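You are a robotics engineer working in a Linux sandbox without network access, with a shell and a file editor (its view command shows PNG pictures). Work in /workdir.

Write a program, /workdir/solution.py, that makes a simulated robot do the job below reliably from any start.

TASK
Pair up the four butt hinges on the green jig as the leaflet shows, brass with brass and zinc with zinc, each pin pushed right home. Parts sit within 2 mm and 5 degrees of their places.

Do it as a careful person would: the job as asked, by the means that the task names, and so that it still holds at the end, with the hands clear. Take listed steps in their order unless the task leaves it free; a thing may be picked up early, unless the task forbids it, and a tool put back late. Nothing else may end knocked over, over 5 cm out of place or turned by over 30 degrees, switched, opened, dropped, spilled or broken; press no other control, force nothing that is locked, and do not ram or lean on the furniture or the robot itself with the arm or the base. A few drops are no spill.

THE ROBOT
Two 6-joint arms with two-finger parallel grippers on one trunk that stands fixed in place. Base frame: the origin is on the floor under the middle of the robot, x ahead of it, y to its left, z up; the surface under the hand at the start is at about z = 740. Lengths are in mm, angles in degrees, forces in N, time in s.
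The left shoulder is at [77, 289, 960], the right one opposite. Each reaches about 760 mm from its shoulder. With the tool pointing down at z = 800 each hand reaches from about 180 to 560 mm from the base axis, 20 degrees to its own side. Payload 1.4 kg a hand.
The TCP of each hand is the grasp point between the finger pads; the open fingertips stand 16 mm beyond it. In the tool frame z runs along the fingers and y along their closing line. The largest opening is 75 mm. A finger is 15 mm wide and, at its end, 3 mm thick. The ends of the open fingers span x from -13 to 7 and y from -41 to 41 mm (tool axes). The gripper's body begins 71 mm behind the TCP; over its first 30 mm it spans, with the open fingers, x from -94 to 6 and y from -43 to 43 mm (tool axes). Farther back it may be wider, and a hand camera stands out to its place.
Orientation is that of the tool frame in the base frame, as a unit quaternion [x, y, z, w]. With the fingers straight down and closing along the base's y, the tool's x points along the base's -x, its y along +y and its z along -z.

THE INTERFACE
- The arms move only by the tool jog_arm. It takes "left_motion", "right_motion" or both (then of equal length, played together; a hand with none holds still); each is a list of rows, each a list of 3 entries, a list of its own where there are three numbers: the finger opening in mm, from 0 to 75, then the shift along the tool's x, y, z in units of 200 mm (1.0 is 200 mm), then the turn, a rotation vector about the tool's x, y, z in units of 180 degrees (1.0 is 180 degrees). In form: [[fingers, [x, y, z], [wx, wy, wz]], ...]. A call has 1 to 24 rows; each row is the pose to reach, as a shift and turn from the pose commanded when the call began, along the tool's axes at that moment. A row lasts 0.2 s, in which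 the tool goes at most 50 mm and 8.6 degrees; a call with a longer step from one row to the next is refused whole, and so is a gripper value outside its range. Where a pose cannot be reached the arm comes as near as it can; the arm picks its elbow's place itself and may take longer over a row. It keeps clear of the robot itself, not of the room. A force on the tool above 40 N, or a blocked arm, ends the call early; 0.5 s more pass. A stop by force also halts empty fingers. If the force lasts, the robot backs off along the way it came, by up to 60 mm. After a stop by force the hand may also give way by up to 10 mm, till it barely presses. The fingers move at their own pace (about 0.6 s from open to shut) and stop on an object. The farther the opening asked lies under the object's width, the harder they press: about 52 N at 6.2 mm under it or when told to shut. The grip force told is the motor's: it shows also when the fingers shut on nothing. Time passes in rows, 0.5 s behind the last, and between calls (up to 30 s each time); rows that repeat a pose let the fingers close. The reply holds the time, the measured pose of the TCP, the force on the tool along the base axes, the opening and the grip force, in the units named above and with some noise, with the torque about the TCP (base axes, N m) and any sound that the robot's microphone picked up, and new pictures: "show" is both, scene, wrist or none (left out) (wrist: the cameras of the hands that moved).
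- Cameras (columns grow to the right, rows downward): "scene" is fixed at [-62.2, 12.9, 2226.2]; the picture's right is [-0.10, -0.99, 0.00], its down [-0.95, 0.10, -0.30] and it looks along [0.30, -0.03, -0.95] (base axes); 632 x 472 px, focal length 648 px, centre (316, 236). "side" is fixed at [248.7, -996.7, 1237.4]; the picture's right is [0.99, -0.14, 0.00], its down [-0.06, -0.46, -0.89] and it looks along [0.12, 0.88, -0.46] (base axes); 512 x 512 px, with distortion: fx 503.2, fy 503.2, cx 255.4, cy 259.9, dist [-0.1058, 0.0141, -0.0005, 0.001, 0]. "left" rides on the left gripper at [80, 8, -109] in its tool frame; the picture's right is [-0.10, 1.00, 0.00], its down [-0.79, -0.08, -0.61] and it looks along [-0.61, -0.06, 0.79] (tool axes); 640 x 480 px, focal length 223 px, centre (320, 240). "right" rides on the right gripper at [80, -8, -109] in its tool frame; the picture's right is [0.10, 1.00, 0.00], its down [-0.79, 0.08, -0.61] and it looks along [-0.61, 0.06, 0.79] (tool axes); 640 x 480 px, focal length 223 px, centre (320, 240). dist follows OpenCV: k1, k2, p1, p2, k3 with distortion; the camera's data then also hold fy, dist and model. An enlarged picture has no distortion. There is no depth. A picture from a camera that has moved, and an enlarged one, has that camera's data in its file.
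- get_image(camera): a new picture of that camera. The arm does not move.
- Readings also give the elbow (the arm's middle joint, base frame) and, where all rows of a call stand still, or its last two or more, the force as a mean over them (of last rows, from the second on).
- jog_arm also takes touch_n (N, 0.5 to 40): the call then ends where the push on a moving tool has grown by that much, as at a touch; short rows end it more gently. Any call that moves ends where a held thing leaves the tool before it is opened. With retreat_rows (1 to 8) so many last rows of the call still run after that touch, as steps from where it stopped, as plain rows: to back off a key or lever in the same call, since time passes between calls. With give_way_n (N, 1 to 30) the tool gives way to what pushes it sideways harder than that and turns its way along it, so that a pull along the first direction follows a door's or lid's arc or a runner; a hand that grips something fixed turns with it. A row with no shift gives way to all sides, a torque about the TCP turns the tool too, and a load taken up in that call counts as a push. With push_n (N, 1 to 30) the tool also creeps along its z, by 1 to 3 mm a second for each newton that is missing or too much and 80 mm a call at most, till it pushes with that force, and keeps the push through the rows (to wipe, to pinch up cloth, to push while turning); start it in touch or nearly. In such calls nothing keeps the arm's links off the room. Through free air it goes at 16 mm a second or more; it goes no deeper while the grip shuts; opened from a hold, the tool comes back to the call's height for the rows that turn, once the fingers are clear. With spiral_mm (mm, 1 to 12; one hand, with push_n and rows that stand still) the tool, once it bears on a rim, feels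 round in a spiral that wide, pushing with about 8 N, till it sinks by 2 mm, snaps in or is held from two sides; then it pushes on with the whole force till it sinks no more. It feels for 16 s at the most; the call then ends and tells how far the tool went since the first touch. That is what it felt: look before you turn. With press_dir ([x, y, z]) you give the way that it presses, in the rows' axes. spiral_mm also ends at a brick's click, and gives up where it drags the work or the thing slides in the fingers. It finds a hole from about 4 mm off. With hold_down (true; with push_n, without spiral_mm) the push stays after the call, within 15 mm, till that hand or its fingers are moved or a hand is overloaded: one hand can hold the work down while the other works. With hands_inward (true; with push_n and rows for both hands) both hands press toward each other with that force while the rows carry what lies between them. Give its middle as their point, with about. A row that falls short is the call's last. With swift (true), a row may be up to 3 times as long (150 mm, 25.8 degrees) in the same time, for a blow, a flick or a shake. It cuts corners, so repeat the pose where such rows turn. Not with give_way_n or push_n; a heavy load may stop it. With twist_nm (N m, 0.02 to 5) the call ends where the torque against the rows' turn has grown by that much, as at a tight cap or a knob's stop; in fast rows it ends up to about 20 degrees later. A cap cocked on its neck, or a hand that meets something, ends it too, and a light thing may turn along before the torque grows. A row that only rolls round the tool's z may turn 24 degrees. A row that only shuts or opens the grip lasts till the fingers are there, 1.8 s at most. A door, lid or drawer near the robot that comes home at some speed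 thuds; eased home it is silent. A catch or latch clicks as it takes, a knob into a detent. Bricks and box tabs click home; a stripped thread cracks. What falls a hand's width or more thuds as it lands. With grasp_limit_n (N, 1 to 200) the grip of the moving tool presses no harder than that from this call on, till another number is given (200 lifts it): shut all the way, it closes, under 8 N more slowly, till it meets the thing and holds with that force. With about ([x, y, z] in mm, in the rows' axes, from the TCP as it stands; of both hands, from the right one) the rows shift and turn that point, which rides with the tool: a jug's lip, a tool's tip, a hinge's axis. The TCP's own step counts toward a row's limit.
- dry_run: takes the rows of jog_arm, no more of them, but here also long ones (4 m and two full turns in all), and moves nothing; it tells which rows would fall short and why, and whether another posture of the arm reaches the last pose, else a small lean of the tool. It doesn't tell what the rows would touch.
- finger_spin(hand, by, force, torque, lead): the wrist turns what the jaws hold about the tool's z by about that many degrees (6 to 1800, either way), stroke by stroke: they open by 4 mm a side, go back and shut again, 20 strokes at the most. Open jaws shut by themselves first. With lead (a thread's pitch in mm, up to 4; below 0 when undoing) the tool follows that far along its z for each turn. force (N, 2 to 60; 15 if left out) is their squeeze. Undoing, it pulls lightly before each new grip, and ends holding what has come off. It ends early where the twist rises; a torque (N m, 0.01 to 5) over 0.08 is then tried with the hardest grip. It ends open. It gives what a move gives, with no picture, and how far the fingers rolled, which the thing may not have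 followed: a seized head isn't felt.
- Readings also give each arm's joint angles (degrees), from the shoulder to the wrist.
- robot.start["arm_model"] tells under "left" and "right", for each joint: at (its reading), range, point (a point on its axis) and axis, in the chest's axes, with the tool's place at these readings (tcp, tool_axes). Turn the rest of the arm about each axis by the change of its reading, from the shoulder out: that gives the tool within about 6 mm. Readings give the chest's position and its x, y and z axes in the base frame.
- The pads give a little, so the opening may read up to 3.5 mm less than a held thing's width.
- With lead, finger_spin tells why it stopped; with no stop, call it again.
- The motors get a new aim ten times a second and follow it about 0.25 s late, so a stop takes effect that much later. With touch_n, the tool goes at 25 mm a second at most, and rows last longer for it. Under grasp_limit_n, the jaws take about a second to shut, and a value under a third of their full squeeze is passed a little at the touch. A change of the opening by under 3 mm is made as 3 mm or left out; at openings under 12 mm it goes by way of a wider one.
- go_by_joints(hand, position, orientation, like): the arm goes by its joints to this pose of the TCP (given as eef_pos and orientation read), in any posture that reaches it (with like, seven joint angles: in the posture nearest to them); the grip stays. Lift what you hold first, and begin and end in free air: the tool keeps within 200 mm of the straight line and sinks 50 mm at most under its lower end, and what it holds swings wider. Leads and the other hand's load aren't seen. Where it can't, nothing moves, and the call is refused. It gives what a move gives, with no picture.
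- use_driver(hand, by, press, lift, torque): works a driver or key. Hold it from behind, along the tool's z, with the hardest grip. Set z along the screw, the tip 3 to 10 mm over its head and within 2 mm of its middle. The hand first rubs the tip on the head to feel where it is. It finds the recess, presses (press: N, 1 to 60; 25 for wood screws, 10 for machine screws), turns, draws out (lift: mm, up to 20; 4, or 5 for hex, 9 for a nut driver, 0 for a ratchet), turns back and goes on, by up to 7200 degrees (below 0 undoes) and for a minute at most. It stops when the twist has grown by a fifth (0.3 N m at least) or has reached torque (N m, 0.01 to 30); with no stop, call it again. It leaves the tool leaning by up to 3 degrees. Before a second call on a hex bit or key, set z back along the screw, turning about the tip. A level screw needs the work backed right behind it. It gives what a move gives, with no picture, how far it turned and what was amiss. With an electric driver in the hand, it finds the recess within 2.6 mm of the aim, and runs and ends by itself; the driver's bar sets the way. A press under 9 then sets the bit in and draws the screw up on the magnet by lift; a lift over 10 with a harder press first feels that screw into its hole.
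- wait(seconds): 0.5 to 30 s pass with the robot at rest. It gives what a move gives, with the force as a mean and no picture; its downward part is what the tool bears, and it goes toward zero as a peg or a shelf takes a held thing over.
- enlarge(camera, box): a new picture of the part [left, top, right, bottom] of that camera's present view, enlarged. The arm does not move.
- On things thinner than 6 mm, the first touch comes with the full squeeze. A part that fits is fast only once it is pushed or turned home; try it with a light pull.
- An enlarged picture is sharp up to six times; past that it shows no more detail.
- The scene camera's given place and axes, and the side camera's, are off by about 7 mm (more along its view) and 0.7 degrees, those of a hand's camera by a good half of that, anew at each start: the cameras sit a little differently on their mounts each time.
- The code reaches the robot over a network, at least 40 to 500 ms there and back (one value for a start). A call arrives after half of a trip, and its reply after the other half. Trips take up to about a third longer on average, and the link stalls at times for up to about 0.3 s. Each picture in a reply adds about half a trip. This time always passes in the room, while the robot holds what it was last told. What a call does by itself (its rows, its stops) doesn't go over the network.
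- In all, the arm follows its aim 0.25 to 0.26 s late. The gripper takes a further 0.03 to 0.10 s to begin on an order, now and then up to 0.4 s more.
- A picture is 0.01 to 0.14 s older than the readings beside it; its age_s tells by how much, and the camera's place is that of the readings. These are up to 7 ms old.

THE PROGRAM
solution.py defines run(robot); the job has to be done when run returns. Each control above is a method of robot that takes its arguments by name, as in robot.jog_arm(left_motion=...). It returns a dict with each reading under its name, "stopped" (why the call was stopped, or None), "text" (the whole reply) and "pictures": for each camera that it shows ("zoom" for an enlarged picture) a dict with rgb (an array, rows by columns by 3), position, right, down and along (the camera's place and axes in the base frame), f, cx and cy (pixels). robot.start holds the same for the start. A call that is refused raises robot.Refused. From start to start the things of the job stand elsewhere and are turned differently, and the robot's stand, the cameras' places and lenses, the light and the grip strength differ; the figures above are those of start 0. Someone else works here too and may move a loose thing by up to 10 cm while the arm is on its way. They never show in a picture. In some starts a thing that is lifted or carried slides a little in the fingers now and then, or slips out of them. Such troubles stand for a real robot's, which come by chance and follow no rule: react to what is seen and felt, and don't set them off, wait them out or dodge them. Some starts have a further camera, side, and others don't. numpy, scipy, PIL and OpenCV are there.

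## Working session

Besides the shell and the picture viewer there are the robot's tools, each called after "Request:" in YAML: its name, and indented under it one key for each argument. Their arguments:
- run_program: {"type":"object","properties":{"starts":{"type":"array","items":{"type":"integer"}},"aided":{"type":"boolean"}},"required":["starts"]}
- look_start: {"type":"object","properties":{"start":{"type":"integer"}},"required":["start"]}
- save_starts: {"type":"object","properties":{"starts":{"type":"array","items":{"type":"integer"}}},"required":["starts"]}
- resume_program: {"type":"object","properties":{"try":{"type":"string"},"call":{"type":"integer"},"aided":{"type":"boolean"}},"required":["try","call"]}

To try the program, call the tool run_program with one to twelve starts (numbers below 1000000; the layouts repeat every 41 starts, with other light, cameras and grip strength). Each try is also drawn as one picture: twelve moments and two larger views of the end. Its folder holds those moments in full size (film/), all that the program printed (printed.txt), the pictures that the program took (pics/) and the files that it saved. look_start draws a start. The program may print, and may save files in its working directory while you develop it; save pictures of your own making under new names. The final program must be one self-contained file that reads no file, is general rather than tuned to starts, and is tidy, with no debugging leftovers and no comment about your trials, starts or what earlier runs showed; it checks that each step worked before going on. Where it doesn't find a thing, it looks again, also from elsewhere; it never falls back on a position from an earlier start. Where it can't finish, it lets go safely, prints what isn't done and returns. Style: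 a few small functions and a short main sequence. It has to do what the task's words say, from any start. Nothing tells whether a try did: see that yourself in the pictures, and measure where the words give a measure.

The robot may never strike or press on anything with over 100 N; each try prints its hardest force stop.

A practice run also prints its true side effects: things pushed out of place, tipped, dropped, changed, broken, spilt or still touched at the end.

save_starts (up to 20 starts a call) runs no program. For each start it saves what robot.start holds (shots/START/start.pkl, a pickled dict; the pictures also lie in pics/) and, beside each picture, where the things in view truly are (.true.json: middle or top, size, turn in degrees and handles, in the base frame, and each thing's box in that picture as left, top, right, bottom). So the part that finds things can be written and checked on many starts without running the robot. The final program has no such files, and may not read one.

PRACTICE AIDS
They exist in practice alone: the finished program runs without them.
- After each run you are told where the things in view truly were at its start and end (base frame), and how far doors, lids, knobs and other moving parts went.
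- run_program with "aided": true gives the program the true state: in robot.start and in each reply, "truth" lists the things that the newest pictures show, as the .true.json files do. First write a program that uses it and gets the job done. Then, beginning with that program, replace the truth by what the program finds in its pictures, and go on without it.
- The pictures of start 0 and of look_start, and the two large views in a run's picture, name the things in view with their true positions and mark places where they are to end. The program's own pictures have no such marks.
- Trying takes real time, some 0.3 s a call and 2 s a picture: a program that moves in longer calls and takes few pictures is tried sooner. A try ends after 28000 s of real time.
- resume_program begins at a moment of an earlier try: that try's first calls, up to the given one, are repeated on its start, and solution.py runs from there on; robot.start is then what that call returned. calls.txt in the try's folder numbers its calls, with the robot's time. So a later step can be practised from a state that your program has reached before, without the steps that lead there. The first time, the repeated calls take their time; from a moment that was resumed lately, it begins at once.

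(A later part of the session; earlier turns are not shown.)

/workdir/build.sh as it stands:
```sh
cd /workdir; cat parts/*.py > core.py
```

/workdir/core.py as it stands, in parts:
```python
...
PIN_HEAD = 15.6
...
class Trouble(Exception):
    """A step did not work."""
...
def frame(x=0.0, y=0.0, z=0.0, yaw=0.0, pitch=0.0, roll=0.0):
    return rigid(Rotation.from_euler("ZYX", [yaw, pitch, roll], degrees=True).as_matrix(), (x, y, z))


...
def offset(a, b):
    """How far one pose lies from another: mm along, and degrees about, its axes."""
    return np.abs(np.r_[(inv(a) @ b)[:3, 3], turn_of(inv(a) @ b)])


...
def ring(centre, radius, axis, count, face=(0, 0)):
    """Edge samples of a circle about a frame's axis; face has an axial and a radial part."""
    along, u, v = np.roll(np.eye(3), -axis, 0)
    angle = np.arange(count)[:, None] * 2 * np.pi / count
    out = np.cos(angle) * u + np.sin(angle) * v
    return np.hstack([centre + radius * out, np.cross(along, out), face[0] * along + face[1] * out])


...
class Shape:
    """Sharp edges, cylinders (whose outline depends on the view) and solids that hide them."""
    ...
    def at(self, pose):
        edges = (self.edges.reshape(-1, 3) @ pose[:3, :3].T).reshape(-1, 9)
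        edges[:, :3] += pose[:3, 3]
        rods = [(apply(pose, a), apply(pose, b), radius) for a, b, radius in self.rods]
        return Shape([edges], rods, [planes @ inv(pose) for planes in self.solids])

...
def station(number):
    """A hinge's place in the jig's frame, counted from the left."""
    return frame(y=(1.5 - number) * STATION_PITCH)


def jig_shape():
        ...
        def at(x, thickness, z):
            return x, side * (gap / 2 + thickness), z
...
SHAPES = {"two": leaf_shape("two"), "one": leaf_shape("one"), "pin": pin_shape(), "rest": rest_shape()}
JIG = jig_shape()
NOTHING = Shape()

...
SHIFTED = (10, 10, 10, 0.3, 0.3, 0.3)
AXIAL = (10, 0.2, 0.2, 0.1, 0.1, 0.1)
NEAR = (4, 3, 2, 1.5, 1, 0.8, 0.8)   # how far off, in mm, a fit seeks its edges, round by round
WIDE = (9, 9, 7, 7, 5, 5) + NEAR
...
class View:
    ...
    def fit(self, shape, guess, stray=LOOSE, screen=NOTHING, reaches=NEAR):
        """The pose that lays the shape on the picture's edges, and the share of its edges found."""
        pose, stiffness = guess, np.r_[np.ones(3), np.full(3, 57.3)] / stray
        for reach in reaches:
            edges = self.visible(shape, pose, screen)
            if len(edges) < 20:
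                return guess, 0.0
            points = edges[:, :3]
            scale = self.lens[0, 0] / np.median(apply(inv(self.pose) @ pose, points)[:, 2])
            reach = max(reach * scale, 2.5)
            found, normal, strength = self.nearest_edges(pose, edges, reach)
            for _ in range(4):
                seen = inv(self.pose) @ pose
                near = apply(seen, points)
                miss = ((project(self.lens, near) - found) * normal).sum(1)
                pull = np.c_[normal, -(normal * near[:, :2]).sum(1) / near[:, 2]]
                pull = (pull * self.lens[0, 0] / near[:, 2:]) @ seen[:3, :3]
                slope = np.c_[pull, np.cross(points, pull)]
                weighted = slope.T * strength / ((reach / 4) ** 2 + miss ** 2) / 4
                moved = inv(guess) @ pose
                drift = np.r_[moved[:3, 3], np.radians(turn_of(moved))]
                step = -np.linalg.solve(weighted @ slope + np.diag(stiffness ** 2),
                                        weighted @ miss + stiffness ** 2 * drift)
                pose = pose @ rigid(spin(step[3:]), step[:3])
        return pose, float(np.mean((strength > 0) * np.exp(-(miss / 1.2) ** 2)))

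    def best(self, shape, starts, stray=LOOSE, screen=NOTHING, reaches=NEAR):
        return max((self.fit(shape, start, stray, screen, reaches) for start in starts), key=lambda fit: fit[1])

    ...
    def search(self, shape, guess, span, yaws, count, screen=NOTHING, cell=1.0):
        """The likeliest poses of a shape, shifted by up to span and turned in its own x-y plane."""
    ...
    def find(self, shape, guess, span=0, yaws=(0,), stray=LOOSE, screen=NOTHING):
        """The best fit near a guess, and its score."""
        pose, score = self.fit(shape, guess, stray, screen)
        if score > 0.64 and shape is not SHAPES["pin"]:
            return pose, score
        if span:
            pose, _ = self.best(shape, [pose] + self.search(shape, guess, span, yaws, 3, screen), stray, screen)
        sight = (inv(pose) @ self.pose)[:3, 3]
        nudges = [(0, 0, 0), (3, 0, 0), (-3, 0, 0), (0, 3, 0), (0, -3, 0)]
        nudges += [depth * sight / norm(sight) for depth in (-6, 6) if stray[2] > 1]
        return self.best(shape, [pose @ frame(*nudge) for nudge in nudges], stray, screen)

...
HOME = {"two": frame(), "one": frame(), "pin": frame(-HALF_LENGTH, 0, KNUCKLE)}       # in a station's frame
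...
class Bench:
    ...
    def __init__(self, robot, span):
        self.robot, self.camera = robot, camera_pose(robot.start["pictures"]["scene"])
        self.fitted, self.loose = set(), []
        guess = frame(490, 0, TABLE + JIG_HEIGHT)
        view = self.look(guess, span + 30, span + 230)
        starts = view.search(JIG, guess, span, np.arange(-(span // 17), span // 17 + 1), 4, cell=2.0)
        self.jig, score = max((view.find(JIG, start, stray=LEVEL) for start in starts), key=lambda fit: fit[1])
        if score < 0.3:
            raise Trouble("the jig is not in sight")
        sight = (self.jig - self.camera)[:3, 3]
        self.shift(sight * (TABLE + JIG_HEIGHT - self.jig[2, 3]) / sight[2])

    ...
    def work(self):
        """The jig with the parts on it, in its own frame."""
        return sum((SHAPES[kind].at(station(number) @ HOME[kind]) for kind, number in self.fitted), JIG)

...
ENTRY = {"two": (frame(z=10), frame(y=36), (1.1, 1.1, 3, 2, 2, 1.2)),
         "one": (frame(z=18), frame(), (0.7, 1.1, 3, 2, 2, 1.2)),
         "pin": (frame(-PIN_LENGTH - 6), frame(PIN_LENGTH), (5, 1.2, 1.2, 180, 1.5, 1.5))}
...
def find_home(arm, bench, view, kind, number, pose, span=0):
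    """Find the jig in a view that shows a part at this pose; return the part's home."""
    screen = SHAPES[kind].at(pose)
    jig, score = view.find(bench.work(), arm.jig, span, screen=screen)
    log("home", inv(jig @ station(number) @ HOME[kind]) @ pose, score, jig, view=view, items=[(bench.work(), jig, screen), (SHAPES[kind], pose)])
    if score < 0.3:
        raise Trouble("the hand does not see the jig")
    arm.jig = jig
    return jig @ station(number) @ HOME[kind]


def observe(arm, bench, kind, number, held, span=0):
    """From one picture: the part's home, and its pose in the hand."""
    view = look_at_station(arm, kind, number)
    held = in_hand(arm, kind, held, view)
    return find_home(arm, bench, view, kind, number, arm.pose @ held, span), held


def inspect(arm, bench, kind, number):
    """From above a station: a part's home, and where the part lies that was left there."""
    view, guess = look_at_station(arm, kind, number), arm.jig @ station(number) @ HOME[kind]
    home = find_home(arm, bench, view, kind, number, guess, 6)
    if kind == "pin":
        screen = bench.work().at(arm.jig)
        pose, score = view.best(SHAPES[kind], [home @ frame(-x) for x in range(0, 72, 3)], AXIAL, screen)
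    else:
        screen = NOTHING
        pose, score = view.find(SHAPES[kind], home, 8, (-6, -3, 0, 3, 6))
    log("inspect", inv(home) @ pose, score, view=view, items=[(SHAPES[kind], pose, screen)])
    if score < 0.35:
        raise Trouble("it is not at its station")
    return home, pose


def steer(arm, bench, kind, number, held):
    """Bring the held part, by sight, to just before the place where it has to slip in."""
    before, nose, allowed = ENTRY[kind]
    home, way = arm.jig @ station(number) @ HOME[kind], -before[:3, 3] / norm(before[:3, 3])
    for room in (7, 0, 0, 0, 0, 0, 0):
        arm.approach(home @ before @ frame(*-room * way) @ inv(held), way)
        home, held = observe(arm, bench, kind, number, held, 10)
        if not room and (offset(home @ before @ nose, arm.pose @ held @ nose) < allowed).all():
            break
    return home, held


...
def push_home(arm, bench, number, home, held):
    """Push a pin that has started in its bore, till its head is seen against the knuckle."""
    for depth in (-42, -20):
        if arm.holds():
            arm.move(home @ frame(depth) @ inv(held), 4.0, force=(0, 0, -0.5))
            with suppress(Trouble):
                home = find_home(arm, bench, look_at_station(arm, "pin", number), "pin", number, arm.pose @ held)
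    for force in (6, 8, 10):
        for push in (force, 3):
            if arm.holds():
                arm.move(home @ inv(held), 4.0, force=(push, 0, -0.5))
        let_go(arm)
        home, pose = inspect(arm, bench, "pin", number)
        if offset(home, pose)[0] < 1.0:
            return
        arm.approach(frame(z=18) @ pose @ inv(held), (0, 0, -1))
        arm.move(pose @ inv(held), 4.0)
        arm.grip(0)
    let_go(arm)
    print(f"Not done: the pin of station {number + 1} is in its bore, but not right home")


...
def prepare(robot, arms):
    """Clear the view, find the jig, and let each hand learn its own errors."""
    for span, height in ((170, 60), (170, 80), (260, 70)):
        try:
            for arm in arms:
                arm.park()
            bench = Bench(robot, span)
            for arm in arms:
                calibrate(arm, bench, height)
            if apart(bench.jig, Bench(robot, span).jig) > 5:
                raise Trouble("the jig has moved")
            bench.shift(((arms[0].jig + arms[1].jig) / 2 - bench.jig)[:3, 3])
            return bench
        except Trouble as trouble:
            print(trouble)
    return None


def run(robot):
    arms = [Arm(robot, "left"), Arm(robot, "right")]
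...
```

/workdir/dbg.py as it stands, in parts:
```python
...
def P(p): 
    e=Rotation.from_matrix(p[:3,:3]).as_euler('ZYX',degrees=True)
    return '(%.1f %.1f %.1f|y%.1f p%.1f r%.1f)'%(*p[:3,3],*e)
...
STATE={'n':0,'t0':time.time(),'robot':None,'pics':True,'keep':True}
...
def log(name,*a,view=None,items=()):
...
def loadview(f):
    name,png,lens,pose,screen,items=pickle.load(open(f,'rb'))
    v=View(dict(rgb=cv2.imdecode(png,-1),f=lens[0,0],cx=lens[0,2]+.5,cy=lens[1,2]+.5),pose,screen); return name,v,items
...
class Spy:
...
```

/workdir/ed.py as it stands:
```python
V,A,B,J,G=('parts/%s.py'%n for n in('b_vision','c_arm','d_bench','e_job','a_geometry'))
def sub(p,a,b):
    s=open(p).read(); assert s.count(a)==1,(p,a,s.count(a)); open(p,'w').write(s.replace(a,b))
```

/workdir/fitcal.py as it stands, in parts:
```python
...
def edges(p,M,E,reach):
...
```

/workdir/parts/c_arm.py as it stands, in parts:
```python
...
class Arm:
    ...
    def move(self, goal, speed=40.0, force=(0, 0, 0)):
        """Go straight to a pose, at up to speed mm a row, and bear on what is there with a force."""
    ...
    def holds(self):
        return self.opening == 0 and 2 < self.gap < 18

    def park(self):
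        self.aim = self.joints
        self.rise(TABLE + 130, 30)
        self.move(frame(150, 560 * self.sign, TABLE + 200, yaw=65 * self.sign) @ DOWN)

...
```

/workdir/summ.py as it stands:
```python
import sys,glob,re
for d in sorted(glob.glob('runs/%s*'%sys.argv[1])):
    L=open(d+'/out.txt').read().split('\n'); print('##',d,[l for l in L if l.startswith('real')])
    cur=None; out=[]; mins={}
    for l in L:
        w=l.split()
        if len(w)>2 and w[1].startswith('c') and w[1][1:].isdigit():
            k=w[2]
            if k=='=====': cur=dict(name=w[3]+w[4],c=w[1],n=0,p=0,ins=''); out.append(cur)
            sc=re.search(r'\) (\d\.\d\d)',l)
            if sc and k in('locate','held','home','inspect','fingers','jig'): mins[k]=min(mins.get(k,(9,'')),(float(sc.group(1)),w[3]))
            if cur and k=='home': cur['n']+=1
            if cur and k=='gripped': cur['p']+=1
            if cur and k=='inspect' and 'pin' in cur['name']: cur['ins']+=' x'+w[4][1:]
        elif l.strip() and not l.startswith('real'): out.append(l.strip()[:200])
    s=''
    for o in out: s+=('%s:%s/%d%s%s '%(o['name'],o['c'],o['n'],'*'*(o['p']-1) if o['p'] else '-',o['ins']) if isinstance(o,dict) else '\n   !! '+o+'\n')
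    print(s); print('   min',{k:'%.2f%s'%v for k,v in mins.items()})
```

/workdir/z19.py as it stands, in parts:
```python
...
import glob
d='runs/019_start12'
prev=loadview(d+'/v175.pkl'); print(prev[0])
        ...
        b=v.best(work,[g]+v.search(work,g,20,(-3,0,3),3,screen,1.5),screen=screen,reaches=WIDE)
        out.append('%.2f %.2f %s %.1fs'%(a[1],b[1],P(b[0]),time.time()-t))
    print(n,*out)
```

```bash
cd /workdir && cat > z21.py <<'E'
from dbg import *
import glob
pin=SHAPES['pin']
HEAD=Shape([pin.edges[pin.edges[:,0]<-10]],pin.rods,pin.solids)
HEAD2=Shape([pin.edges[pin.edges[:,0]<-10]],pin.rods[:1],pin.solids)
for d in sorted(glob.glob('runs/017*')+glob.glob('runs/019*')):
    part=None; last=None
    for l in open(d+'/out.txt'):
        w=l.split()
        if len(w)<4: continue
        if w[2]=='=====': part=(w[3],int(w[4]))
        if w[2]=='home': last=int(w[3][1:])
        if w[2]=='inspect' and part[0] in('pin','one'):
            _,v,it=loadview(d+'/v%03d.pkl'%last); work,jig,_=it[0]
            if part[0]=='one': work=work+SHAPES['one'].at(station(part[1]))
            home=jig@station(part[1])@HOME['pin']; screen=work.at(jig); out=[]
            for sh in (pin,HEAD,HEAD2):
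                pose,score=v.best(sh,[home@frame(-x) for x in range(0,72,3)],AXIAL,screen)
                out.append('%6.1f %.2f'%((inv(home)@pose)[0,3],score))
            print(d[5:],part,*out,sep=' | ')
E
python3 z21.py > z21.txt; grep pin z21.txt; grep one z21.txt | awk -F'|' '{split($3,a," ");split($4,b," ");split($5,c," "); if(a[2]>m1)m1=a[2]; if(b[2]>m2)m2=b[2]; if(c[2]>m3)m3=c[2]} END{print m1,m2,m3}'
```

```text
017_start1 | ('pin', 0) |   -0.5 0.61 |   -0.5 0.61 |   -0.5 0.61
017_start2 | ('pin', 0) |   -0.9 0.60 |   -0.8 0.60 |   -0.8 0.60
017_start2 | ('pin', 0) |   -0.8 0.68 |   -0.7 0.68 |   -0.7 0.68
017_start2 | ('pin', 0) |   -0.7 0.60 |   -0.6 0.66 |   -0.6 0.66
017_start2 | ('pin', 1) |   -0.5 0.61 |   -0.4 0.62 |   -0.4 0.62
017_start2 | ('pin', 2) |   -0.3 0.67 |   -0.3 0.67 |   -0.3 0.67
017_start2 | ('pin', 3) |   -0.4 0.66 |   -0.4 0.68 |   -0.4 0.68
017_start4 | ('pin', 0) |   -0.4 0.51 |   -0.3 0.53 |   -0.3 0.53
017_start4 | ('pin', 1) |   -0.2 0.50 |   -0.2 0.51 |   -0.2 0.51
017_start4 | ('pin', 2) |   -0.4 0.42 |   -0.3 0.47 |   -0.3 0.47
017_start4 | ('pin', 3) |   -0.4 0.49 |   -0.4 0.48 |   -0.4 0.48
017_start9 | ('pin', 0) |   -0.7 0.54 |   -0.6 0.55 |   -0.6 0.55
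017_start9 | ('pin', 1) |   -0.4 0.52 |   -0.4 0.48 |   -0.4 0.48
017_start9 | ('pin', 2) |   -0.3 0.64 |   -0.4 0.68 |   -0.4 0.68
017_start9 | ('pin', 3) |   -0.6 0.62 |   -0.6 0.63 |   -0.6 0.63
019_start10 | ('pin', 0) |   -0.4 0.46 |   -0.4 0.42 |   -0.4 0.42
019_start10 | ('pin', 1) |   -1.4 0.54 |   -1.4 0.47 |   -1.4 0.47
019_start10 | ('pin', 1) |   -0.5 0.34 |   -0.5 0.33 |   -0.5 0.33
019_start10 | ('pin', 2) |   -0.3 0.58 |   -0.3 0.57 |   -0.3 0.57
019_start10 | ('pin', 3) |   -0.6 0.59 |   -0.6 0.59 |   -0.6 0.59
019_start11 | ('pin', 0) |   -0.4 0.56 |   -0.4 0.56 |   -0.4 0.56
019_start11 | ('pin', 1) |   -0.3 0.56 |   -0.3 0.55 |   -0.3 0.55
019_start11 | ('pin', 2) |   -0.5 0.60 |   -0.6 0.59 |   -0.6 0.59
019_start11 | ('pin', 3) |   -0.6 0.66 |   -0.6 0.65 |   -0.6 0.65
019_start12 | ('pin', 0) |   -0.0 0.53 |   -0.0 0.53 |   -0.0 0.53
019_start12 | ('pin', 1) |   -0.4 0.58 |   -0.4 0.55 |   -0.4 0.55
019_start12 | ('pin', 2) |   -0.4 0.60 |   -0.4 0.62 |   -0.4 0.62
019_start12 | ('pin', 3) |   -0.3 0.53 |   -0.3 0.56 |   -0.3 0.56
019_start13 | ('pin', 0) |   -0.5 0.56 |   -0.4 0.52 |   -0.4 0.52
019_start13 | ('pin', 1) |   -0.4 0.51 |   -0.4 0.45 |   -0.4 0.45
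019_start13 | ('pin', 2) |   -0.5 0.67 |   -0.4 0.71 |   -0.4 0.71
019_start13 | ('pin', 3) |   -0.8 0.53 |   -0.7 0.57 |   -0.7 0.57
019_start5 | ('pin', 0) |   -1.2 0.62 |   -1.3 0.55 |   -1.3 0.55
019_start5 | ('pin', 0) |   -5.9 0.64 |   -5.9 0.58 |   -5.9 0.60
019_start5 | ('pin', 0) |   -0.4 0.54 |   -0.4 0.50 |   -0.4 0.50
019_start5 | ('pin', 1) |   -0.8 0.59 |   -0.7 0.55 |   -0.7 0.55
019_start5 | ('pin', 2) |   -0.6 0.63 |   -0.5 0.64 |   -0.5 0.64
019_start5 | ('pin', 3) |   -0.6 0.61 |   -0.5 0.65 |   -0.5 0.65
019_start6 | ('pin', 0) |   -0.4 0.51 |   -0.3 0.51 |   -0.3 0.51
019_start6 | ('pin', 1) |   -0.5 0.53 |   -0.4 0.52 |   -0.4 0.52
019_start6 | ('pin', 2) |   -0.3 0.43 |   -0.3 0.37 |   -0.3 0.37
019_start6 | ('pin', 3) |   -0.3 0.48 |   -0.2 0.47 |   -0.2 0.47
019_start7 | ('pin', 0) |   -0.3 0.60 |   -0.3 0.56 |   -0.3 0.56
019_start7 | ('pin', 1) |   -0.6 0.54 |   -0.5 0.50 |   -0.5 0.50
019_start7 | ('pin', 2) |   -0.3 0.61 |   -0.2 0.62 |   -0.2 0.62
019_start7 | ('pin', 3) |   -0.4 0.63 |   -0.4 0.63 |   -0.4 0.63
0.36 0.28 0.29
```

```bash
cd /workdir && cat > z21.py <<'E'
from dbg import *
import glob
pin=SHAPES['pin']
H1=Shape([ring((-PIN_HEAD, 0, 0), 4.0, 0, 20), ring((-12.5, 0, 0), 7.0, 0, 32)],pin.rods,pin.solids)
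H2=Shape([ring((-PIN_HEAD, 0, 0), 4.0, 0, 20), ring((-12.5, 0, 0), 7.0, 0, 32,(0,1))],pin.rods,pin.solids)
H3=Shape([ring((-PIN_HEAD, 0, 0), 4.0, 0, 20,(-1,0)), ring((-12.5, 0, 0), 7.0, 0, 32,(0,1)), ring((0,0,0),7,0,32,(0,1))],pin.rods,pin.solids)
V=[(pin,AXIAL),(pin,(10,1,1,.1,1,1)),(H1,(10,1,1,.1,1,1)),(H2,(10,1,1,.1,1,1)),(H3,(10,1,1,.1,1,1))]
R={'pin':[],'one':[]}
for d in sorted(glob.glob('runs/017*')+glob.glob('runs/019*')):
    part=None; last=None
    for l in open(d+'/out.txt'):
        w=l.split()
        if len(w)<4: continue
        if w[2]=='=====': part=(w[3],int(w[4]))
        if w[2]=='home': last=int(w[3][1:])
        if w[2]=='inspect' and part[0] in('pin','one'):
            _,v,it=loadview(d+'/v%03d.pkl'%last); work,jig,_=it[0]
            if part[0]=='one': work=work+SHAPES['one'].at(station(part[1]))
            home=jig@station(part[1])@HOME['pin']; screen=work.at(jig); out=[]
            for sh,st in V:
                pose,score=v.best(sh,[home@frame(-x) for x in range(0,72,3)],st,screen)
                out.append(((inv(home)@pose)[0,3],score))
            R[part[0]].append(out)
            if part[0]=='pin' and min(o[1] for o in out)<.45: print(d,part,w[3],np.round(out,2).ravel().tolist())
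p,o=np.array(R['pin']),np.array(R['one'])
print(np.sort(p[...,1],0)[:4].round(2).tolist(),np.sort(o[...,1],0)[-4:].round(2).tolist(),np.abs(p[...,0]-p[:,:1,0]).max(0).round(2).tolist(),sep='\n')
E
python3 z21.py
```

```text
runs/017_start4 ('pin', 2) #245 [-0.36, 0.42, -0.36, 0.54, -0.3, 0.61, -0.32, 0.6, -0.36, 0.55]
runs/019_start10 ('pin', 1) #173 [-0.46, 0.34, -0.41, 0.49, -0.47, 0.5, -0.48, 0.49, -0.48, 0.47]
runs/019_start6 ('pin', 2) #261 [-0.35, 0.43, -0.35, 0.44, -0.39, 0.43, -0.39, 0.48, -0.33, 0.48]
[[0.34, 0.44, 0.43, 0.47, 0.47], [0.42, 0.49, 0.47, 0.47, 0.48], [0.43, 0.49, 0.47, 0.48, 0.5], [0.46, 0.49, 0.5, 0.49, 0.5]]
[[0.33, 0.34, 0.26, 0.27, 0.35], [0.34, 0.34, 0.28, 0.28, 0.36], [0.34, 0.37, 0.29, 0.29, 0.38], [0.36, 0.37, 0.29, 0.31, 0.39]]
[0.0, 0.42, 0.27, 0.62, 0.63]
```

```bash
cd /workdir && cat > e1.py <<'E'
from ed import *
sub(G,'''JIG = jig_shape()
''','''PIN = SHAPES["pin"]
PIN_IN_BORE = Shape([PIN.edges[PIN.edges[:, 0] < -10]], PIN.rods, PIN.solids)
JIG = jig_shape()
''')
sub(V,'shape is not SHAPES["pin"]','shape is not PIN')
sub(V,'AXIAL = (10, 0.2, 0.2, 0.1, 0.1, 0.1)','AXIAL = (10, 1, 1, 0.1, 1, 1)')
sub(J,'''        pose, score = view.best(SHAPES[kind], [home @ frame(-x)''','''        pose, score = view.best(PIN_IN_BORE, [home @ frame(-x)''')
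sub(J,'''    screen = SHAPES[kind].at(pose)
    jig, score = view.find(bench.work(), arm.jig, span, screen=screen)
''','''    work, screen = bench.work(), SHAPES[kind].at(pose)
    jig, score = view.find(work, arm.jig, span, screen=screen)
    if score < 0.52:
        guesses = [frame(z=rise) @ arm.jig for rise in (0, -8, 8)]
        starts = [start for guess in guesses for start in view.search(work, guess, 20, (-3, 0, 3), 3, screen, 1.5)]
        jig, score = view.best(work, [jig] + guesses + starts, screen=screen, reaches=WIDE)
        log("wide", score)
''')
sub(J,'''    if score < 0.3:
        raise Trouble("the hand does not see the jig")''','''    if score < 0.4:
        raise Trouble("the hand does not see the jig")''')
sub(J,'''def steer(arm, bench, kind, number, held):
    """Bring the held part, by sight, to just before the place where it has to slip in."""
    before, nose, allowed = ENTRY[kind]
    home, way = arm.jig @ station(number) @ HOME[kind], -before[:3, 3] / norm(before[:3, 3])
''','''def steer(arm, bench, kind, number, held, aside=(0, 0, 0)):
    """Bring the held part, by sight, to just before the place where it has to slip in."""
    before, nose, allowed = ENTRY[kind]
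    home, way = arm.jig @ station(number) @ HOME[kind], -before[:3, 3] / norm(before[:3, 3])
    before = frame(*aside) @ before
''')
sub(J,'''    for _ in range(4):
        home, held = steer(arm, bench, kind, number, held)
        arm.move(home @ started @ inv(held), 3.0)
        with suppress(Trouble):
            if arm.holds():
                home, held = observe(arm, bench, kind, number, held)
            if not arm.holds() or (offset(home @ started @ tip, arm.pose @ held @ tip)[:3] < (8, 3.5, 3.5)).all():
                break
''','''    aside = np.array([0, 0, 0.9])          # the tip sinks a little as the arm sets out
    for _ in range(5):
        home, held = steer(arm, bench, kind, number, held, aside)
        arm.move(home @ frame(*aside) @ started @ inv(held), 3.0)
        with suppress(Trouble):
            if arm.holds():
                home, held = observe(arm, bench, kind, number, held)
            miss = (inv(home @ started @ tip) @ arm.pose @ held @ tip)[:3, 3]
            if not arm.holds() or (np.abs(miss) < (8, 3.5, 3.5)).all():
                break
            aside = np.clip(aside - miss * (0, 0.25, 0.25), -2.2, 2.2)
''')
sub(J,'for force in (6, 8, 10):','for force in (6, 8, 10, 10):')
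sub(J,'''        except Trouble as trouble:
            print(trouble)
    return None
''','''        except Trouble as trouble:
            print(trouble)
    for arm in arms:
        arm.park()
    return None
''')
E
python3 e1.py && sh build.sh && cat > z22.py <<'E'
from dbg import *
import types
d='runs/019_start12'
L=[l.split() for l in open(d+'/out.txt')]
H=[int(w[3][1:]) for w in L if len(w)>3 and w[2]=='home']
last=max(h for h in H if h<177); g0=loadview(d+'/v%03d.pkl'%last)[2][0][1]; print(last,P(g0))
jig=g0
for n in [h for h in H if 177<=h<=200]:
    _,view,it=loadview(d+'/v%03d.pkl'%n); work,_,screen=it[0]; t=time.time()
    j,s0=view.find(work,jig,10,screen=screen); s=s0
    if s<.52:
        guesses = [frame(z=rise) @ jig for rise in (0, -8, 8)]
        starts = [start for guess in guesses for start in view.search(work, guess, 20, (-3, 0, 3), 3, screen, 1.5)]
        j, s = view.best(work, [j] + guesses + starts, screen=screen, reaches=WIDE)
    print(n,'%.2f %.2f'%(s0,s),P(j),'%.1fs'%(time.time()-t))
    if s>.4: jig=j
E
python3 z22.py
```

```text
168 (438.6 -62.8 778.3|y-0.5 p-5.7 r-0.6)
177 0.33 0.60 (430.5 -66.8 786.4|y-0.4 p-4.9 r-2.6) 8.2s
179 0.59 0.59 (430.7 -68.2 786.7|y-0.3 p-4.6 r-3.3) 2.6s
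181 0.61 0.61 (430.6 -68.2 786.1|y-0.4 p-4.5 r-3.2) 2.5s
183 0.59 0.59 (430.1 -68.3 785.9|y-0.5 p-4.3 r-3.4) 2.6s
185 0.62 0.62 (430.9 -67.7 785.5|y-0.2 p-4.5 r-3.3) 2.7s
187 0.59 0.59 (429.9 -68.2 786.3|y-0.4 p-4.3 r-3.4) 2.9s
189 0.62 0.62 (430.1 -68.2 787.1|y-0.4 p-4.4 r-3.3) 2.8s
191 0.61 0.61 (430.6 -68.9 787.2|y-0.5 p-4.4 r-3.4) 2.7s
193 0.63 0.63 (431.3 -68.1 787.7|y-0.3 p-4.6 r-3.2) 2.7s
195 0.62 0.62 (431.2 -68.2 787.6|y-0.4 p-4.6 r-3.2) 2.8s
197 0.62 0.62 (431.1 -68.0 787.1|y-0.4 p-4.5 r-3.1) 2.6s
199 0.65 0.65 (432.5 -67.3 786.5|y-0.2 p-4.8 r-3.0) 0.2s
```

```bash
cd /workdir && cat > stub.py <<'E'
import sys,pickle; sys.path.insert(0,'/workdir')
from dbg import *
def run(robot):
    robot=Spy(robot); core.run(robot); print('real',time.time()-STATE['t0'])
E
cp stub.py solution.py
df -h /workdir | tail -1; du -sh runs
```

```text
/dev/vda        252G  5.9G   76G   8% /
4.4G	runs
```

Request:
run_program:
  starts: [8,12,14,15,16,17,18,19]

```text
start 8: the program ran to its end; ended at 1126 s after 514 calls; force stops 0; side effects: none; picture: runs/022_start8/film.png
truly, at the start (base frame, mm): brass two-knuckle leaf middle [318.0, 194.0, 747.0], turned 97.0 degrees; brass one-knuckle leaf middle [285.0, 329.0, 747.0], turned -153.0 degrees; brass hinge pin middle [515.0, 454.0, 766.0], turned -100.0 degrees; brass two-knuckle leaf middle [405.0, 479.0, 747.0], turned -64.0 degrees; brass one-knuckle leaf middle [278.0, 509.0, 747.0], turned 135.0 degrees; brass hinge pin middle [506.0, 405.0, 766.0], turned -100.0 degrees; zinc two-knuckle leaf middle [361.0, -174.0, 747.0], turned -102.0 degrees; zinc one-knuckle leaf middle [303.0, -19.0, 747.0], turned 96.0 degrees; zinc hinge pin middle [578.0, -200.0, 766.0], turned -122.0 degrees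; zinc two-knuckle leaf middle [362.0, -290.0, 747.0], turned -106.0 degrees; zinc one-knuckle leaf middle [268.0, -278.0, 747.0], turned -174.0 degrees; zinc hinge pin middle [551.0, -242.0, 766.0], turned -122.0 degrees; butt hinge leaflet middle [618.0, 121.0, 873.0], turned -89.0 degrees; zinc pin rest middle [569.0, -224.0, 753.0], turned -122.0 degrees; brass pin rest middle [516.0, 429.0, 753.0], turned -100.0 degrees
truly, at the end (base frame, mm): brass two-knuckle leaf middle [435.0, 279.0, 777.0], turned -90.0 degrees; brass one-knuckle leaf middle [435.0, 240.0, 777.0], turned -90.0 degrees; brass hinge pin middle [427.0, 153.0, 777.0], turned -90.0 degrees; brass two-knuckle leaf middle [435.0, 173.0, 777.0], turned -90.0 degrees; brass one-knuckle leaf middle [435.0, 134.0, 777.0], turned -90.0 degrees; brass hinge pin middle [427.0, 259.0, 777.0], turned -89.0 degrees; zinc two-knuckle leaf middle [435.0, 67.0, 777.0], turned -89.0 degrees; zinc one-knuckle leaf middle [435.0, 28.0, 777.0], turned -90.0 degrees; zinc hinge pin middle [427.0, -59.0, 777.0], turned -90.0 degrees; zinc two-knuckle leaf middle [435.0, -39.0, 777.0], turned -90.0 degrees; zinc one-knuckle leaf middle [435.0, -78.0, 777.0], turned -91.0 degrees; zinc hinge pin middle [427.0, 47.0, 777.0], turned -89.0 degrees; brass pin rest middle [516.0, 427.0, 753.0], turned -98.0 degrees

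start 12: the program ran to its end; ended at 767 s after 381 calls; force stops 0; side effects: none; picture: runs/022_start12/film.png
truly, at the start (base frame, mm): brass two-knuckle leaf middle [399.0, 228.0, 747.0], turned -7.0 degrees; brass one-knuckle leaf middle [286.0, 207.0, 747.0], turned 167.0 degrees; brass hinge pin middle [504.0, 278.0, 766.0], turned -101.0 degrees; brass two-knuckle leaf middle [434.0, 371.0, 747.0], turned -115.0 degrees; brass one-knuckle leaf middle [310.0, 319.0, 747.0], turned -25.0 degrees; brass hinge pin middle [495.0, 229.0, 766.0], turned -101.0 degrees; zinc two-knuckle leaf middle [422.0, -356.0, 747.0], turned -101.0 degrees; zinc one-knuckle leaf middle [287.0, -283.0, 747.0], turned -104.0 degrees; zinc hinge pin middle [613.0, -264.0, 766.0], turned -91.0 degrees; zinc two-knuckle leaf middle [526.0, -445.0, 747.0], turned -178.0 degrees; zinc one-knuckle leaf middle [437.0, -526.0, 747.0], turned 48.0 degrees; zinc hinge pin middle [612.0, -314.0, 766.0], turned -91.0 degrees; brass pin rest middle [505.0, 253.0, 753.0], turned -101.0 degrees; butt hinge leaflet middle [705.0, 16.0, 873.0], turned -101.0 degrees
truly, at the end (base frame, mm): brass two-knuckle leaf middle [435.0, 128.0, 777.0], turned -89.0 degrees; brass one-knuckle leaf middle [435.0, 90.0, 777.0], turned -90.0 degrees; brass hinge pin middle [427.0, 3.0, 777.0], turned -89.0 degrees; brass two-knuckle leaf middle [435.0, 22.0, 777.0], turned -89.0 degrees; brass one-knuckle leaf middle [435.0, -16.0, 777.0], turned -90.0 degrees; brass hinge pin middle [427.0, 109.0, 777.0], turned -89.0 degrees; zinc two-knuckle leaf middle [435.0, -83.0, 777.0], turned -90.0 degrees; zinc one-knuckle leaf middle [435.0, -122.0, 777.0], turned -90.0 degrees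; zinc hinge pin middle [427.0, -103.0, 777.0], turned -90.0 degrees; zinc two-knuckle leaf middle [435.0, -190.0, 777.0], turned -89.0 degrees; zinc one-knuckle leaf middle [435.0, -228.0, 777.0], turned -90.0 degrees; zinc hinge pin middle [427.0, -209.0, 777.0], turned -89.0 degrees

start 14: the program ran to its end; ended at 919 s after 398 calls; force stops 0; side effects: none; picture: runs/022_start14/film.png
truly, at the start (base frame, mm): brass two-knuckle leaf middle [426.0, 173.0, 747.0], turned -88.0 degrees; brass one-knuckle leaf middle [283.0, -6.0, 747.0], turned -167.0 degrees; brass hinge pin middle [573.0, 252.0, 766.0], turned -84.0 degrees; brass two-knuckle leaf middle [450.0, 320.0, 747.0], turned -24.0 degrees; brass one-knuckle leaf middle [287.0, 231.0, 747.0], turned 140.0 degrees; brass hinge pin middle [579.0, 202.0, 766.0], turned -84.0 degrees; zinc two-knuckle leaf middle [405.0, -399.0, 747.0], turned -87.0 degrees; zinc one-knuckle leaf middle [314.0, -225.0, 747.0], turned 78.0 degrees; zinc hinge pin middle [523.0, -415.0, 766.0], turned -71.0 degrees; zinc two-knuckle leaf middle [437.0, -600.0, 747.0], turned -116.0 degrees; zinc one-knuckle leaf middle [281.0, -433.0, 747.0], turned -128.0 degrees; zinc hinge pin middle [540.0, -462.0, 766.0], turned -71.0 degrees; zinc pin rest middle [537.0, -437.0, 753.0], turned -71.0 degrees; brass pin rest middle [581.0, 227.0, 753.0], turned -84.0 degrees
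truly, at the end (base frame, mm): brass two-knuckle leaf middle [435.0, 78.0, 777.0], turned -89.0 degrees; brass one-knuckle leaf middle [435.0, 40.0, 777.0], turned -90.0 degrees; brass hinge pin middle [427.0, -47.0, 777.0], turned -89.0 degrees; brass two-knuckle leaf middle [435.0, -28.0, 777.0], turned -89.0 degrees; brass one-knuckle leaf middle [435.0, -66.0, 777.0], turned -90.0 degrees; brass hinge pin middle [427.0, 59.0, 777.0], turned -89.0 degrees; zinc two-knuckle leaf middle [435.0, -134.0, 777.0], turned -89.0 degrees; zinc one-knuckle leaf middle [435.0, -173.0, 777.0], turned -90.0 degrees; zinc hinge pin middle [427.0, -153.0, 777.0], turned -89.0 degrees; zinc two-knuckle leaf middle [435.0, -240.0, 777.0], turned -89.0 degrees; zinc one-knuckle leaf middle [435.0, -279.0, 777.0], turned -90.0 degrees; zinc hinge pin middle [427.0, -259.0, 777.0], turned -89.0 degrees; zinc pin rest middle [537.0, -436.0, 753.0], turned -72.0 degrees

start 15: the program ran to its end; ended at 1230 s after 533 calls; force stops 0; side effects: none; picture: runs/022_start15/film.png
truly, at the start (base frame, mm): brass two-knuckle leaf middle [368.0, 165.0, 747.0], turned 173.0 degrees; brass one-knuckle leaf middle [252.0, 182.0, 747.0], turned -40.0 degrees; brass hinge pin middle [539.0, 253.0, 766.0], turned -88.0 degrees; brass two-knuckle leaf middle [452.0, 363.0, 747.0], turned 1.0 degrees; brass one-knuckle leaf middle [305.0, 308.0, 747.0], turned 75.0 degrees; brass hinge pin middle [541.0, 203.0, 766.0], turned -88.0 degrees; zinc two-knuckle leaf middle [391.0, -408.0, 747.0], turned -82.0 degrees; zinc one-knuckle leaf middle [282.0, -322.0, 747.0], turned 11.0 degrees; zinc hinge pin middle [590.0, -324.0, 766.0], turned -89.0 degrees;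 zinc two-knuckle leaf middle [445.0, -570.0, 747.0], turned 62.0 degrees; zinc one-knuckle leaf middle [321.0, -565.0, 747.0], turned -159.0 degrees; zinc hinge pin middle [591.0, -374.0, 766.0], turned -89.0 degrees; brass pin rest middle [545.0, 228.0, 753.0], turned -88.0 degrees
truly, at the end (base frame, mm): brass two-knuckle leaf middle [435.0, 78.0, 777.0], turned -89.0 degrees; brass one-knuckle leaf middle [435.0, 40.0, 777.0], turned -90.0 degrees; brass hinge pin middle [428.0, -47.0, 777.0], turned -90.0 degrees; brass two-knuckle leaf middle [437.0, -15.0, 782.0], turned -92.0 degrees; brass one-knuckle leaf middle [435.0, -66.0, 777.0], turned -91.0 degrees; brass hinge pin middle [427.0, 59.0, 777.0], turned -89.0 degrees; zinc two-knuckle leaf middle [435.0, -134.0, 777.0], turned -90.0 degrees; zinc one-knuckle leaf middle [435.0, -172.0, 777.0], turned -90.0 degrees; zinc hinge pin middle [427.0, -153.0, 777.0], turned 91.0 degrees; zinc two-knuckle leaf middle [435.0, -240.0, 777.0], turned -90.0 degrees; zinc one-knuckle leaf middle [435.0, -278.0, 777.0], turned -90.0 degrees; zinc hinge pin middle [427.0, -259.0, 777.0], turned -90.0 degrees

start 16: the program ran to its end; ended at 792 s after 378 calls; force stops 0; side effects: none; picture: runs/022_start16/film.png
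truly, at the start (base frame, mm): brass two-knuckle leaf middle [520.0, 274.0, 747.0], turned -148.0 degrees; brass one-knuckle leaf middle [314.0, 54.0, 747.0], turned -53.0 degrees; brass hinge pin middle [596.0, 168.0, 766.0], turned -64.0 degrees; brass two-knuckle leaf middle [332.0, 420.0, 747.0], turned -121.0 degrees; brass one-knuckle leaf middle [342.0, 242.0, 747.0], turned -95.0 degrees; brass hinge pin middle [618.0, 123.0, 766.0], turned -64.0 degrees; zinc two-knuckle leaf middle [477.0, -332.0, 747.0], turned 59.0 degrees; zinc one-knuckle leaf middle [328.0, -254.0, 747.0], turned -105.0 degrees; zinc hinge pin middle [618.0, -356.0, 766.0], turned -85.0 degrees; zinc two-knuckle leaf middle [485.0, -473.0, 747.0], turned -112.0 degrees; zinc one-knuckle leaf middle [316.0, -365.0, 747.0], turned -125.0 degrees; zinc hinge pin middle [622.0, -405.0, 766.0], turned -85.0 degrees; zinc pin rest middle [625.0, -380.0, 753.0], turned -85.0 degrees
truly, at the end (base frame, mm): brass two-knuckle leaf middle [485.0, 128.0, 777.0], turned -89.0 degrees; brass one-knuckle leaf middle [485.0, 90.0, 777.0], turned -90.0 degrees; brass hinge pin middle [477.0, 3.0, 777.0], turned -89.0 degrees; brass two-knuckle leaf middle [485.0, 22.0, 777.0], turned -89.0 degrees; brass one-knuckle leaf middle [485.0, -16.0, 777.0], turned -90.0 degrees; brass hinge pin middle [477.0, 109.0, 777.0], turned -89.0 degrees; zinc two-knuckle leaf middle [485.0, -84.0, 777.0], turned -89.0 degrees; zinc one-knuckle leaf middle [485.0, -122.0, 777.0], turned -90.0 degrees; zinc hinge pin middle [477.0, -103.0, 777.0], turned -90.0 degrees; zinc two-knuckle leaf middle [485.0, -190.0, 777.0], turned -89.0 degrees; zinc one-knuckle leaf middle [485.0, -229.0, 777.0], turned -90.0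 degrees; zinc hinge pin middle [477.0, -209.0, 777.0], turned -89.0 degrees

start 17: the program ran to its end; ended at 716 s after 337 calls; force stops 0; side effects: none; picture: runs/022_start17/film.png
truly, at the start (base frame, mm): brass two-knuckle leaf middle [402.0, 275.0, 747.0], turned -115.0 degrees; brass one-knuckle leaf middle [280.0, 180.0, 747.0], turned 67.0 degrees; brass hinge pin middle [535.0, 319.0, 766.0], turned -97.0 degrees; brass two-knuckle leaf middle [460.0, 437.0, 747.0], turned 11.0 degrees; brass one-knuckle leaf middle [341.0, 444.0, 747.0], turned -15.0 degrees; brass hinge pin middle [529.0, 269.0, 766.0], turned -97.0 degrees; zinc two-knuckle leaf middle [405.0, -329.0, 747.0], turned -89.0 degrees; zinc one-knuckle leaf middle [286.0, -351.0, 747.0], turned 160.0 degrees; zinc hinge pin middle [506.0, -371.0, 766.0], turned -94.0 degrees; zinc two-knuckle leaf middle [382.0, -455.0, 747.0], turned -86.0 degrees; zinc one-knuckle leaf middle [276.0, -510.0, 747.0], turned -114.0 degrees; zinc hinge pin middle [503.0, -421.0, 766.0], turned -94.0 degrees; brass pin rest middle [537.0, 293.0, 753.0], turned -97.0 degrees; zinc pin rest middle [510.0, -397.0, 753.0], turned -94.0 degrees; butt hinge leaflet middle [701.0, -135.0, 873.0], turned -81.0 degrees
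truly, at the end (base frame, mm): brass two-knuckle leaf middle [435.0, 129.0, 777.0], turned -91.0 degrees; brass one-knuckle leaf middle [435.0, 90.0, 777.0], turned -90.0 degrees; brass hinge pin middle [535.0, 319.0, 766.0], turned -96.0 degrees; brass two-knuckle leaf middle [435.0, 23.0, 777.0], turned -89.0 degrees; brass one-knuckle leaf middle [435.0, -16.0, 777.0], turned -90.0 degrees; brass hinge pin middle [427.0, 3.0, 777.0], turned -90.0 degrees; zinc two-knuckle leaf middle [435.0, -83.0, 777.0], turned -89.0 degrees; zinc one-knuckle leaf middle [435.0, -122.0, 777.0], turned -90.0 degrees; zinc hinge pin middle [427.0, -103.0, 777.0], turned -89.0 degrees; zinc two-knuckle leaf middle [435.0, -189.0, 777.0], turned -89.0 degrees; zinc one-knuckle leaf middle [435.0, -228.0, 777.0], turned -90.0 degrees; zinc hinge pin middle [427.0, -209.0, 777.0], turned -90.0 degrees; zinc pin rest middle [510.0, -397.0, 753.0], turned -94.0 degrees

start 18: the program ran to its end; ended at 988 s after 440 calls; force stops 0; side effects: none; picture: runs/022_start18/film.png
truly, at the start (base frame, mm): brass two-knuckle leaf middle [390.0, 228.0, 747.0], turned -78.0 degrees; brass one-knuckle leaf middle [424.0, 415.0, 747.0], turned -74.0 degrees; brass hinge pin middle [652.0, 354.0, 766.0], turned -84.0 degrees; brass two-knuckle leaf middle [532.0, 392.0, 747.0], turned -114.0 degrees; brass one-knuckle leaf middle [468.0, 554.0, 747.0], turned 112.0 degrees; brass hinge pin middle [657.0, 304.0, 766.0], turned -84.0 degrees; zinc two-knuckle leaf middle [508.0, -216.0, 747.0], turned 161.0 degrees; zinc one-knuckle leaf middle [389.0, -113.0, 747.0], turned -103.0 degrees; zinc hinge pin middle [674.0, -167.0, 766.0], turned -109.0 degrees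; zinc two-knuckle leaf middle [492.0, -350.0, 747.0], turned 115.0 degrees; zinc one-knuckle leaf middle [380.0, -299.0, 747.0], turned -60.0 degrees; zinc hinge pin middle [657.0, -214.0, 766.0], turned -109.0 degrees; brass pin rest middle [660.0, 330.0, 753.0], turned -84.0 degrees; zinc pin rest middle [671.0, -192.0, 753.0], turned -109.0 degrees
truly, at the end (base frame, mm): brass two-knuckle leaf middle [535.0, 278.0, 777.0], turned -90.0 degrees; brass one-knuckle leaf middle [535.0, 240.0, 777.0], turned -90.0 degrees; brass hinge pin middle [527.0, 153.0, 777.0], turned -90.0 degrees; brass two-knuckle leaf middle [535.0, 172.0, 777.0], turned -90.0 degrees; brass one-knuckle leaf middle [535.0, 134.0, 777.0], turned -90.0 degrees; brass hinge pin middle [527.0, 259.0, 777.0], turned -90.0 degrees; zinc two-knuckle leaf middle [535.0, 66.0, 777.0], turned -89.0 degrees; zinc one-knuckle leaf middle [535.0, 27.0, 777.0], turned -90.0 degrees; zinc hinge pin middle [527.0, -59.0, 777.0], turned -90.0 degrees; zinc two-knuckle leaf middle [535.0, -40.0, 777.0], turned -89.0 degrees; zinc one-knuckle leaf middle [535.0, -78.0, 777.0], turned -90.0 degrees; zinc hinge pin middle [527.0, 47.0, 777.0], turned -90.0 degrees

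start 19: the program ran to its end; ended at 1056 s after 505 calls; force stops 0; side effects: none; picture: runs/022_start19/film.png
truly, at the start (base frame, mm): brass two-knuckle leaf middle [378.0, 364.0, 747.0], turned -87.0 degrees; brass one-knuckle leaf middle [279.0, 277.0, 747.0], turned -61.0 degrees; brass hinge pin middle [554.0, 374.0, 766.0], turned -81.0 degrees; brass two-knuckle leaf middle [420.0, 527.0, 747.0], turned 125.0 degrees; brass one-knuckle leaf middle [280.0, 396.0, 747.0], turned -85.0 degrees; brass hinge pin middle [561.0, 324.0, 766.0], turned -81.0 degrees; zinc two-knuckle leaf middle [420.0, -257.0, 747.0], turned -37.0 degrees; zinc one-knuckle leaf middle [303.0, -171.0, 747.0], turned -161.0 degrees; zinc hinge pin middle [587.0, -205.0, 766.0], turned -93.0 degrees; zinc two-knuckle leaf middle [395.0, -396.0, 747.0], turned -119.0 degrees; zinc one-knuckle leaf middle [267.0, -336.0, 747.0], turned 89.0 degrees; zinc hinge pin middle [584.0, -255.0, 766.0], turned -93.0 degrees; brass pin rest middle [563.0, 350.0, 753.0], turned -81.0 degrees; zinc pin rest middle [591.0, -230.0, 753.0], turned -93.0 degrees
truly, at the end (base frame, mm): brass two-knuckle leaf middle [435.0, 229.0, 777.0], turned -89.0 degrees; brass one-knuckle leaf middle [435.0, 190.0, 777.0], turned -90.0 degrees; brass hinge pin middle [427.0, 103.0, 777.0], turned -90.0 degrees; brass two-knuckle leaf middle [435.0, 123.0, 777.0], turned -90.0 degrees; brass one-knuckle leaf middle [435.0, 84.0, 777.0], turned -90.0 degrees; brass hinge pin middle [427.0, 209.0, 777.0], turned -90.0 degrees; zinc two-knuckle leaf middle [435.0, 17.0, 777.0], turned -90.0 degrees; zinc one-knuckle leaf middle [435.0, -22.0, 777.0], turned -90.0 degrees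; zinc hinge pin middle [427.0, -3.0, 777.0], turned -90.0 degrees; zinc two-knuckle leaf middle [435.0, -89.0, 777.0], turned -89.0 degrees; zinc one-knuckle leaf middle [435.0, -128.0, 777.0], turned -90.0 degrees; zinc hinge pin middle [427.0, -109.0, 777.0], turned -89.0 degrees
```

```bash
cd /workdir && python3 summ.py 022
```

```text
## runs/022_start12 ['real 1163.6815280914307']
two0:c16/4 two1:c39/8 two2:c71/5 two3:c95/5 one0:c120/6 one1:c147/11 one2:c184/4 one3:c206/11* pin0:c258/6 x-0.7 pin1:c287/6 x-0.4 pin2:c317/8 x-0.6 pin3:c350/7 x-0.5 
   min {'fingers': '0.76#3', 'jig': '0.74#2', 'locate': '0.75#176', 'held': '0.66#153', 'home': '0.52#152', 'inspect': '0.59#172'}
## runs/022_start14 ['real 1340.6930119991302']
two0:c18/4 two1:c40/4 two2:c64/5 two3:c88/7 one0:c117/5 one1:c142/6 one2:c171/9* one3:c220/19 pin0:c274/6 x-0.3 pin1:c304/7 x-0.3 pin2:c336/6 x-0.4 pin3:c365/8 x-0.6 
   min {'fingers': '0.80#3', 'jig': '0.70#2', 'locate': '0.71#33', 'held': '0.66#163', 'home': '0.49#138', 'inspect': '0.46#200'}
## runs/022_start15 ['real 1924.1868743896484']
two0:c16/4 two1:c39/5 two2:c65/7 two3:c93/7* one0:c137/7 one1:c167/37* one2:c279/8 one3:c311/5 pin0:c335/6 x-0.4 pin1:c364/7 x0.1 pin2:c396/3 
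   !! station 3, zinc pin: the hand does not see the jig
pin2:c421/0- 
   !! station 3, zinc pin: it is not where it was
pin2:c427/1 
   !! station 3, zinc pin: the hand does not see the jig
pin2:c451/1 
   !! station 3, zinc pin: the hand does not see the jig
pin2:c475/6 x-0.5 pin3:c504/6 x-0.4 
   min {'fingers': '0.84#1', 'jig': '0.70#2', 'locate': '0.44#261', 'held': '0.66#90', 'home': '0.39#258', 'inspect': '0.51#310'}
## runs/022_start16 ['real 1199.463543176651']
two0:c16/5 two1:c40/4 two2:c64/5* two3:c106/4 one0:c129/11 one1:c167/6 one2:c194/5 one3:c218/4 pin0:c240/6 x-0.8 pin1:c270/6 x-0.3 pin2:c301/10 x-0.4 pin3:c339/8 x-1.1 x-0.9 
   min {'fingers': '0.74#1', 'jig': '0.68#2', 'locate': '0.74#39', 'held': '0.65#181', 'home': '0.55#178', 'inspect': '0.55#168'}
## runs/022_start17 ['real 1048.2554252147675']
two0:c16/4 two1:c38/9 two2:c72/4 two3:c94/4 one0:c116/4* one1:c154/5 one2:c179/6 one3:c206/4 pin0:c228/0- pin1:c247/7 x-0.2 pin2:c279/6 x-0.4 pin3:c308/6 x-0.5 
   !! Not done: the brass pin of station 1

   min {'fingers': '0.80#3', 'jig': '0.67#4', 'locate': '0.71#70', 'held': '0.65#95', 'home': '0.53#190', 'inspect': '0.50#193'}
## runs/022_start18 ['real 1449.9269759654999']
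two0:c16/4 two1:c38/8 two2:c69/7* two3:c114/5* one0:c158/4 one1:c180/7* one2:c225/5 one3:c251/5 pin0:c276/6 x-0.9 pin1:c311/6 x-0.7 pin2:c340/11 x-0.9 pin3:c380/9 x-3.3 x-1.2 x-1.4 x-1.2 
   !! Not done: the pin of station 4 is in its bore, but not right home

   min {'fingers': '0.83#3', 'jig': '0.69#2', 'locate': '0.69#155', 'held': '0.42#203', 'home': '0.54#200', 'inspect': '0.53#208'}
## runs/022_start19 ['real 1564.7577753067017']
two0:c17/6 two1:c43/7* two2:c87/8 two3:c118/5 one0:c142/35 one1:c230/11 
   !! station 2, brass one-knuckle leaf: it does not lie flat on its pegs
one1:c267/4 one2:c288/13 one3:c331/4* pin0:c370/10 x-0.3 pin1:c407/7 x-0.3 pin2:c438/6 x-0.5 pin3:c468/7 x-1.6 x-0.5 
   min {'fingers': '0.81#3', 'jig': '0.65#2', 'locate': '0.66#185', 'held': '0.65#152', 'home': '0.49#251', 'inspect': '0.50#267'}
## runs/022_start8 ['real 1607.734214067459']
two0:c16/7* two1:c62/4 two2:c84/5 two3:c109/0- 
   !! station 4, zinc two-knuckle leaf: it is not where it was
two3:c115/5 one0:c140/5 one1:c164/11* one2:c218/4* one3:c259/16 pin0:c308/6 x-0.5 pin1:c337/6 x-0.6 pin2:c366/6 x-0.4 pin3:c396/0 
   !! station 4, zinc pin: it is not in the fingers
pin3:c416/0- 
   !! station 4, zinc pin: it is not where it was
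pin3:c430/0- 
   !! station 4, zinc pin: it is not where it was
pin3:c442/0- 
   !! station 4, zinc pin: it is not where it was
pin3:c455/0- 
   !! station 4, zinc pin: there is no way to grasp it
pin3:c462/0- 
   !! station 4, zinc pin: it is not where it was
pin3:c474/0- 
   !! station 4, zinc pin: there is no way to grasp it
pin3:c481/8 x-0.7 
   min {'fingers': '0.78#3', 'jig': '0.68#2', 'locate': '0.30#58', 'held': '0.65#195', 'home': '0.58#197', 'inspect': '0.52#189'}
```

```bash
cd /workdir && echo 17; awk '/===== pin 0/,/===== pin 1/' runs/022_start17/out.txt | cut -c1-420; echo 15; awk '/===== one 1/,/===== one 2/' runs/022_start15/out.txt | cut -c1-150 | grep -v held
```

```text
17
15
```

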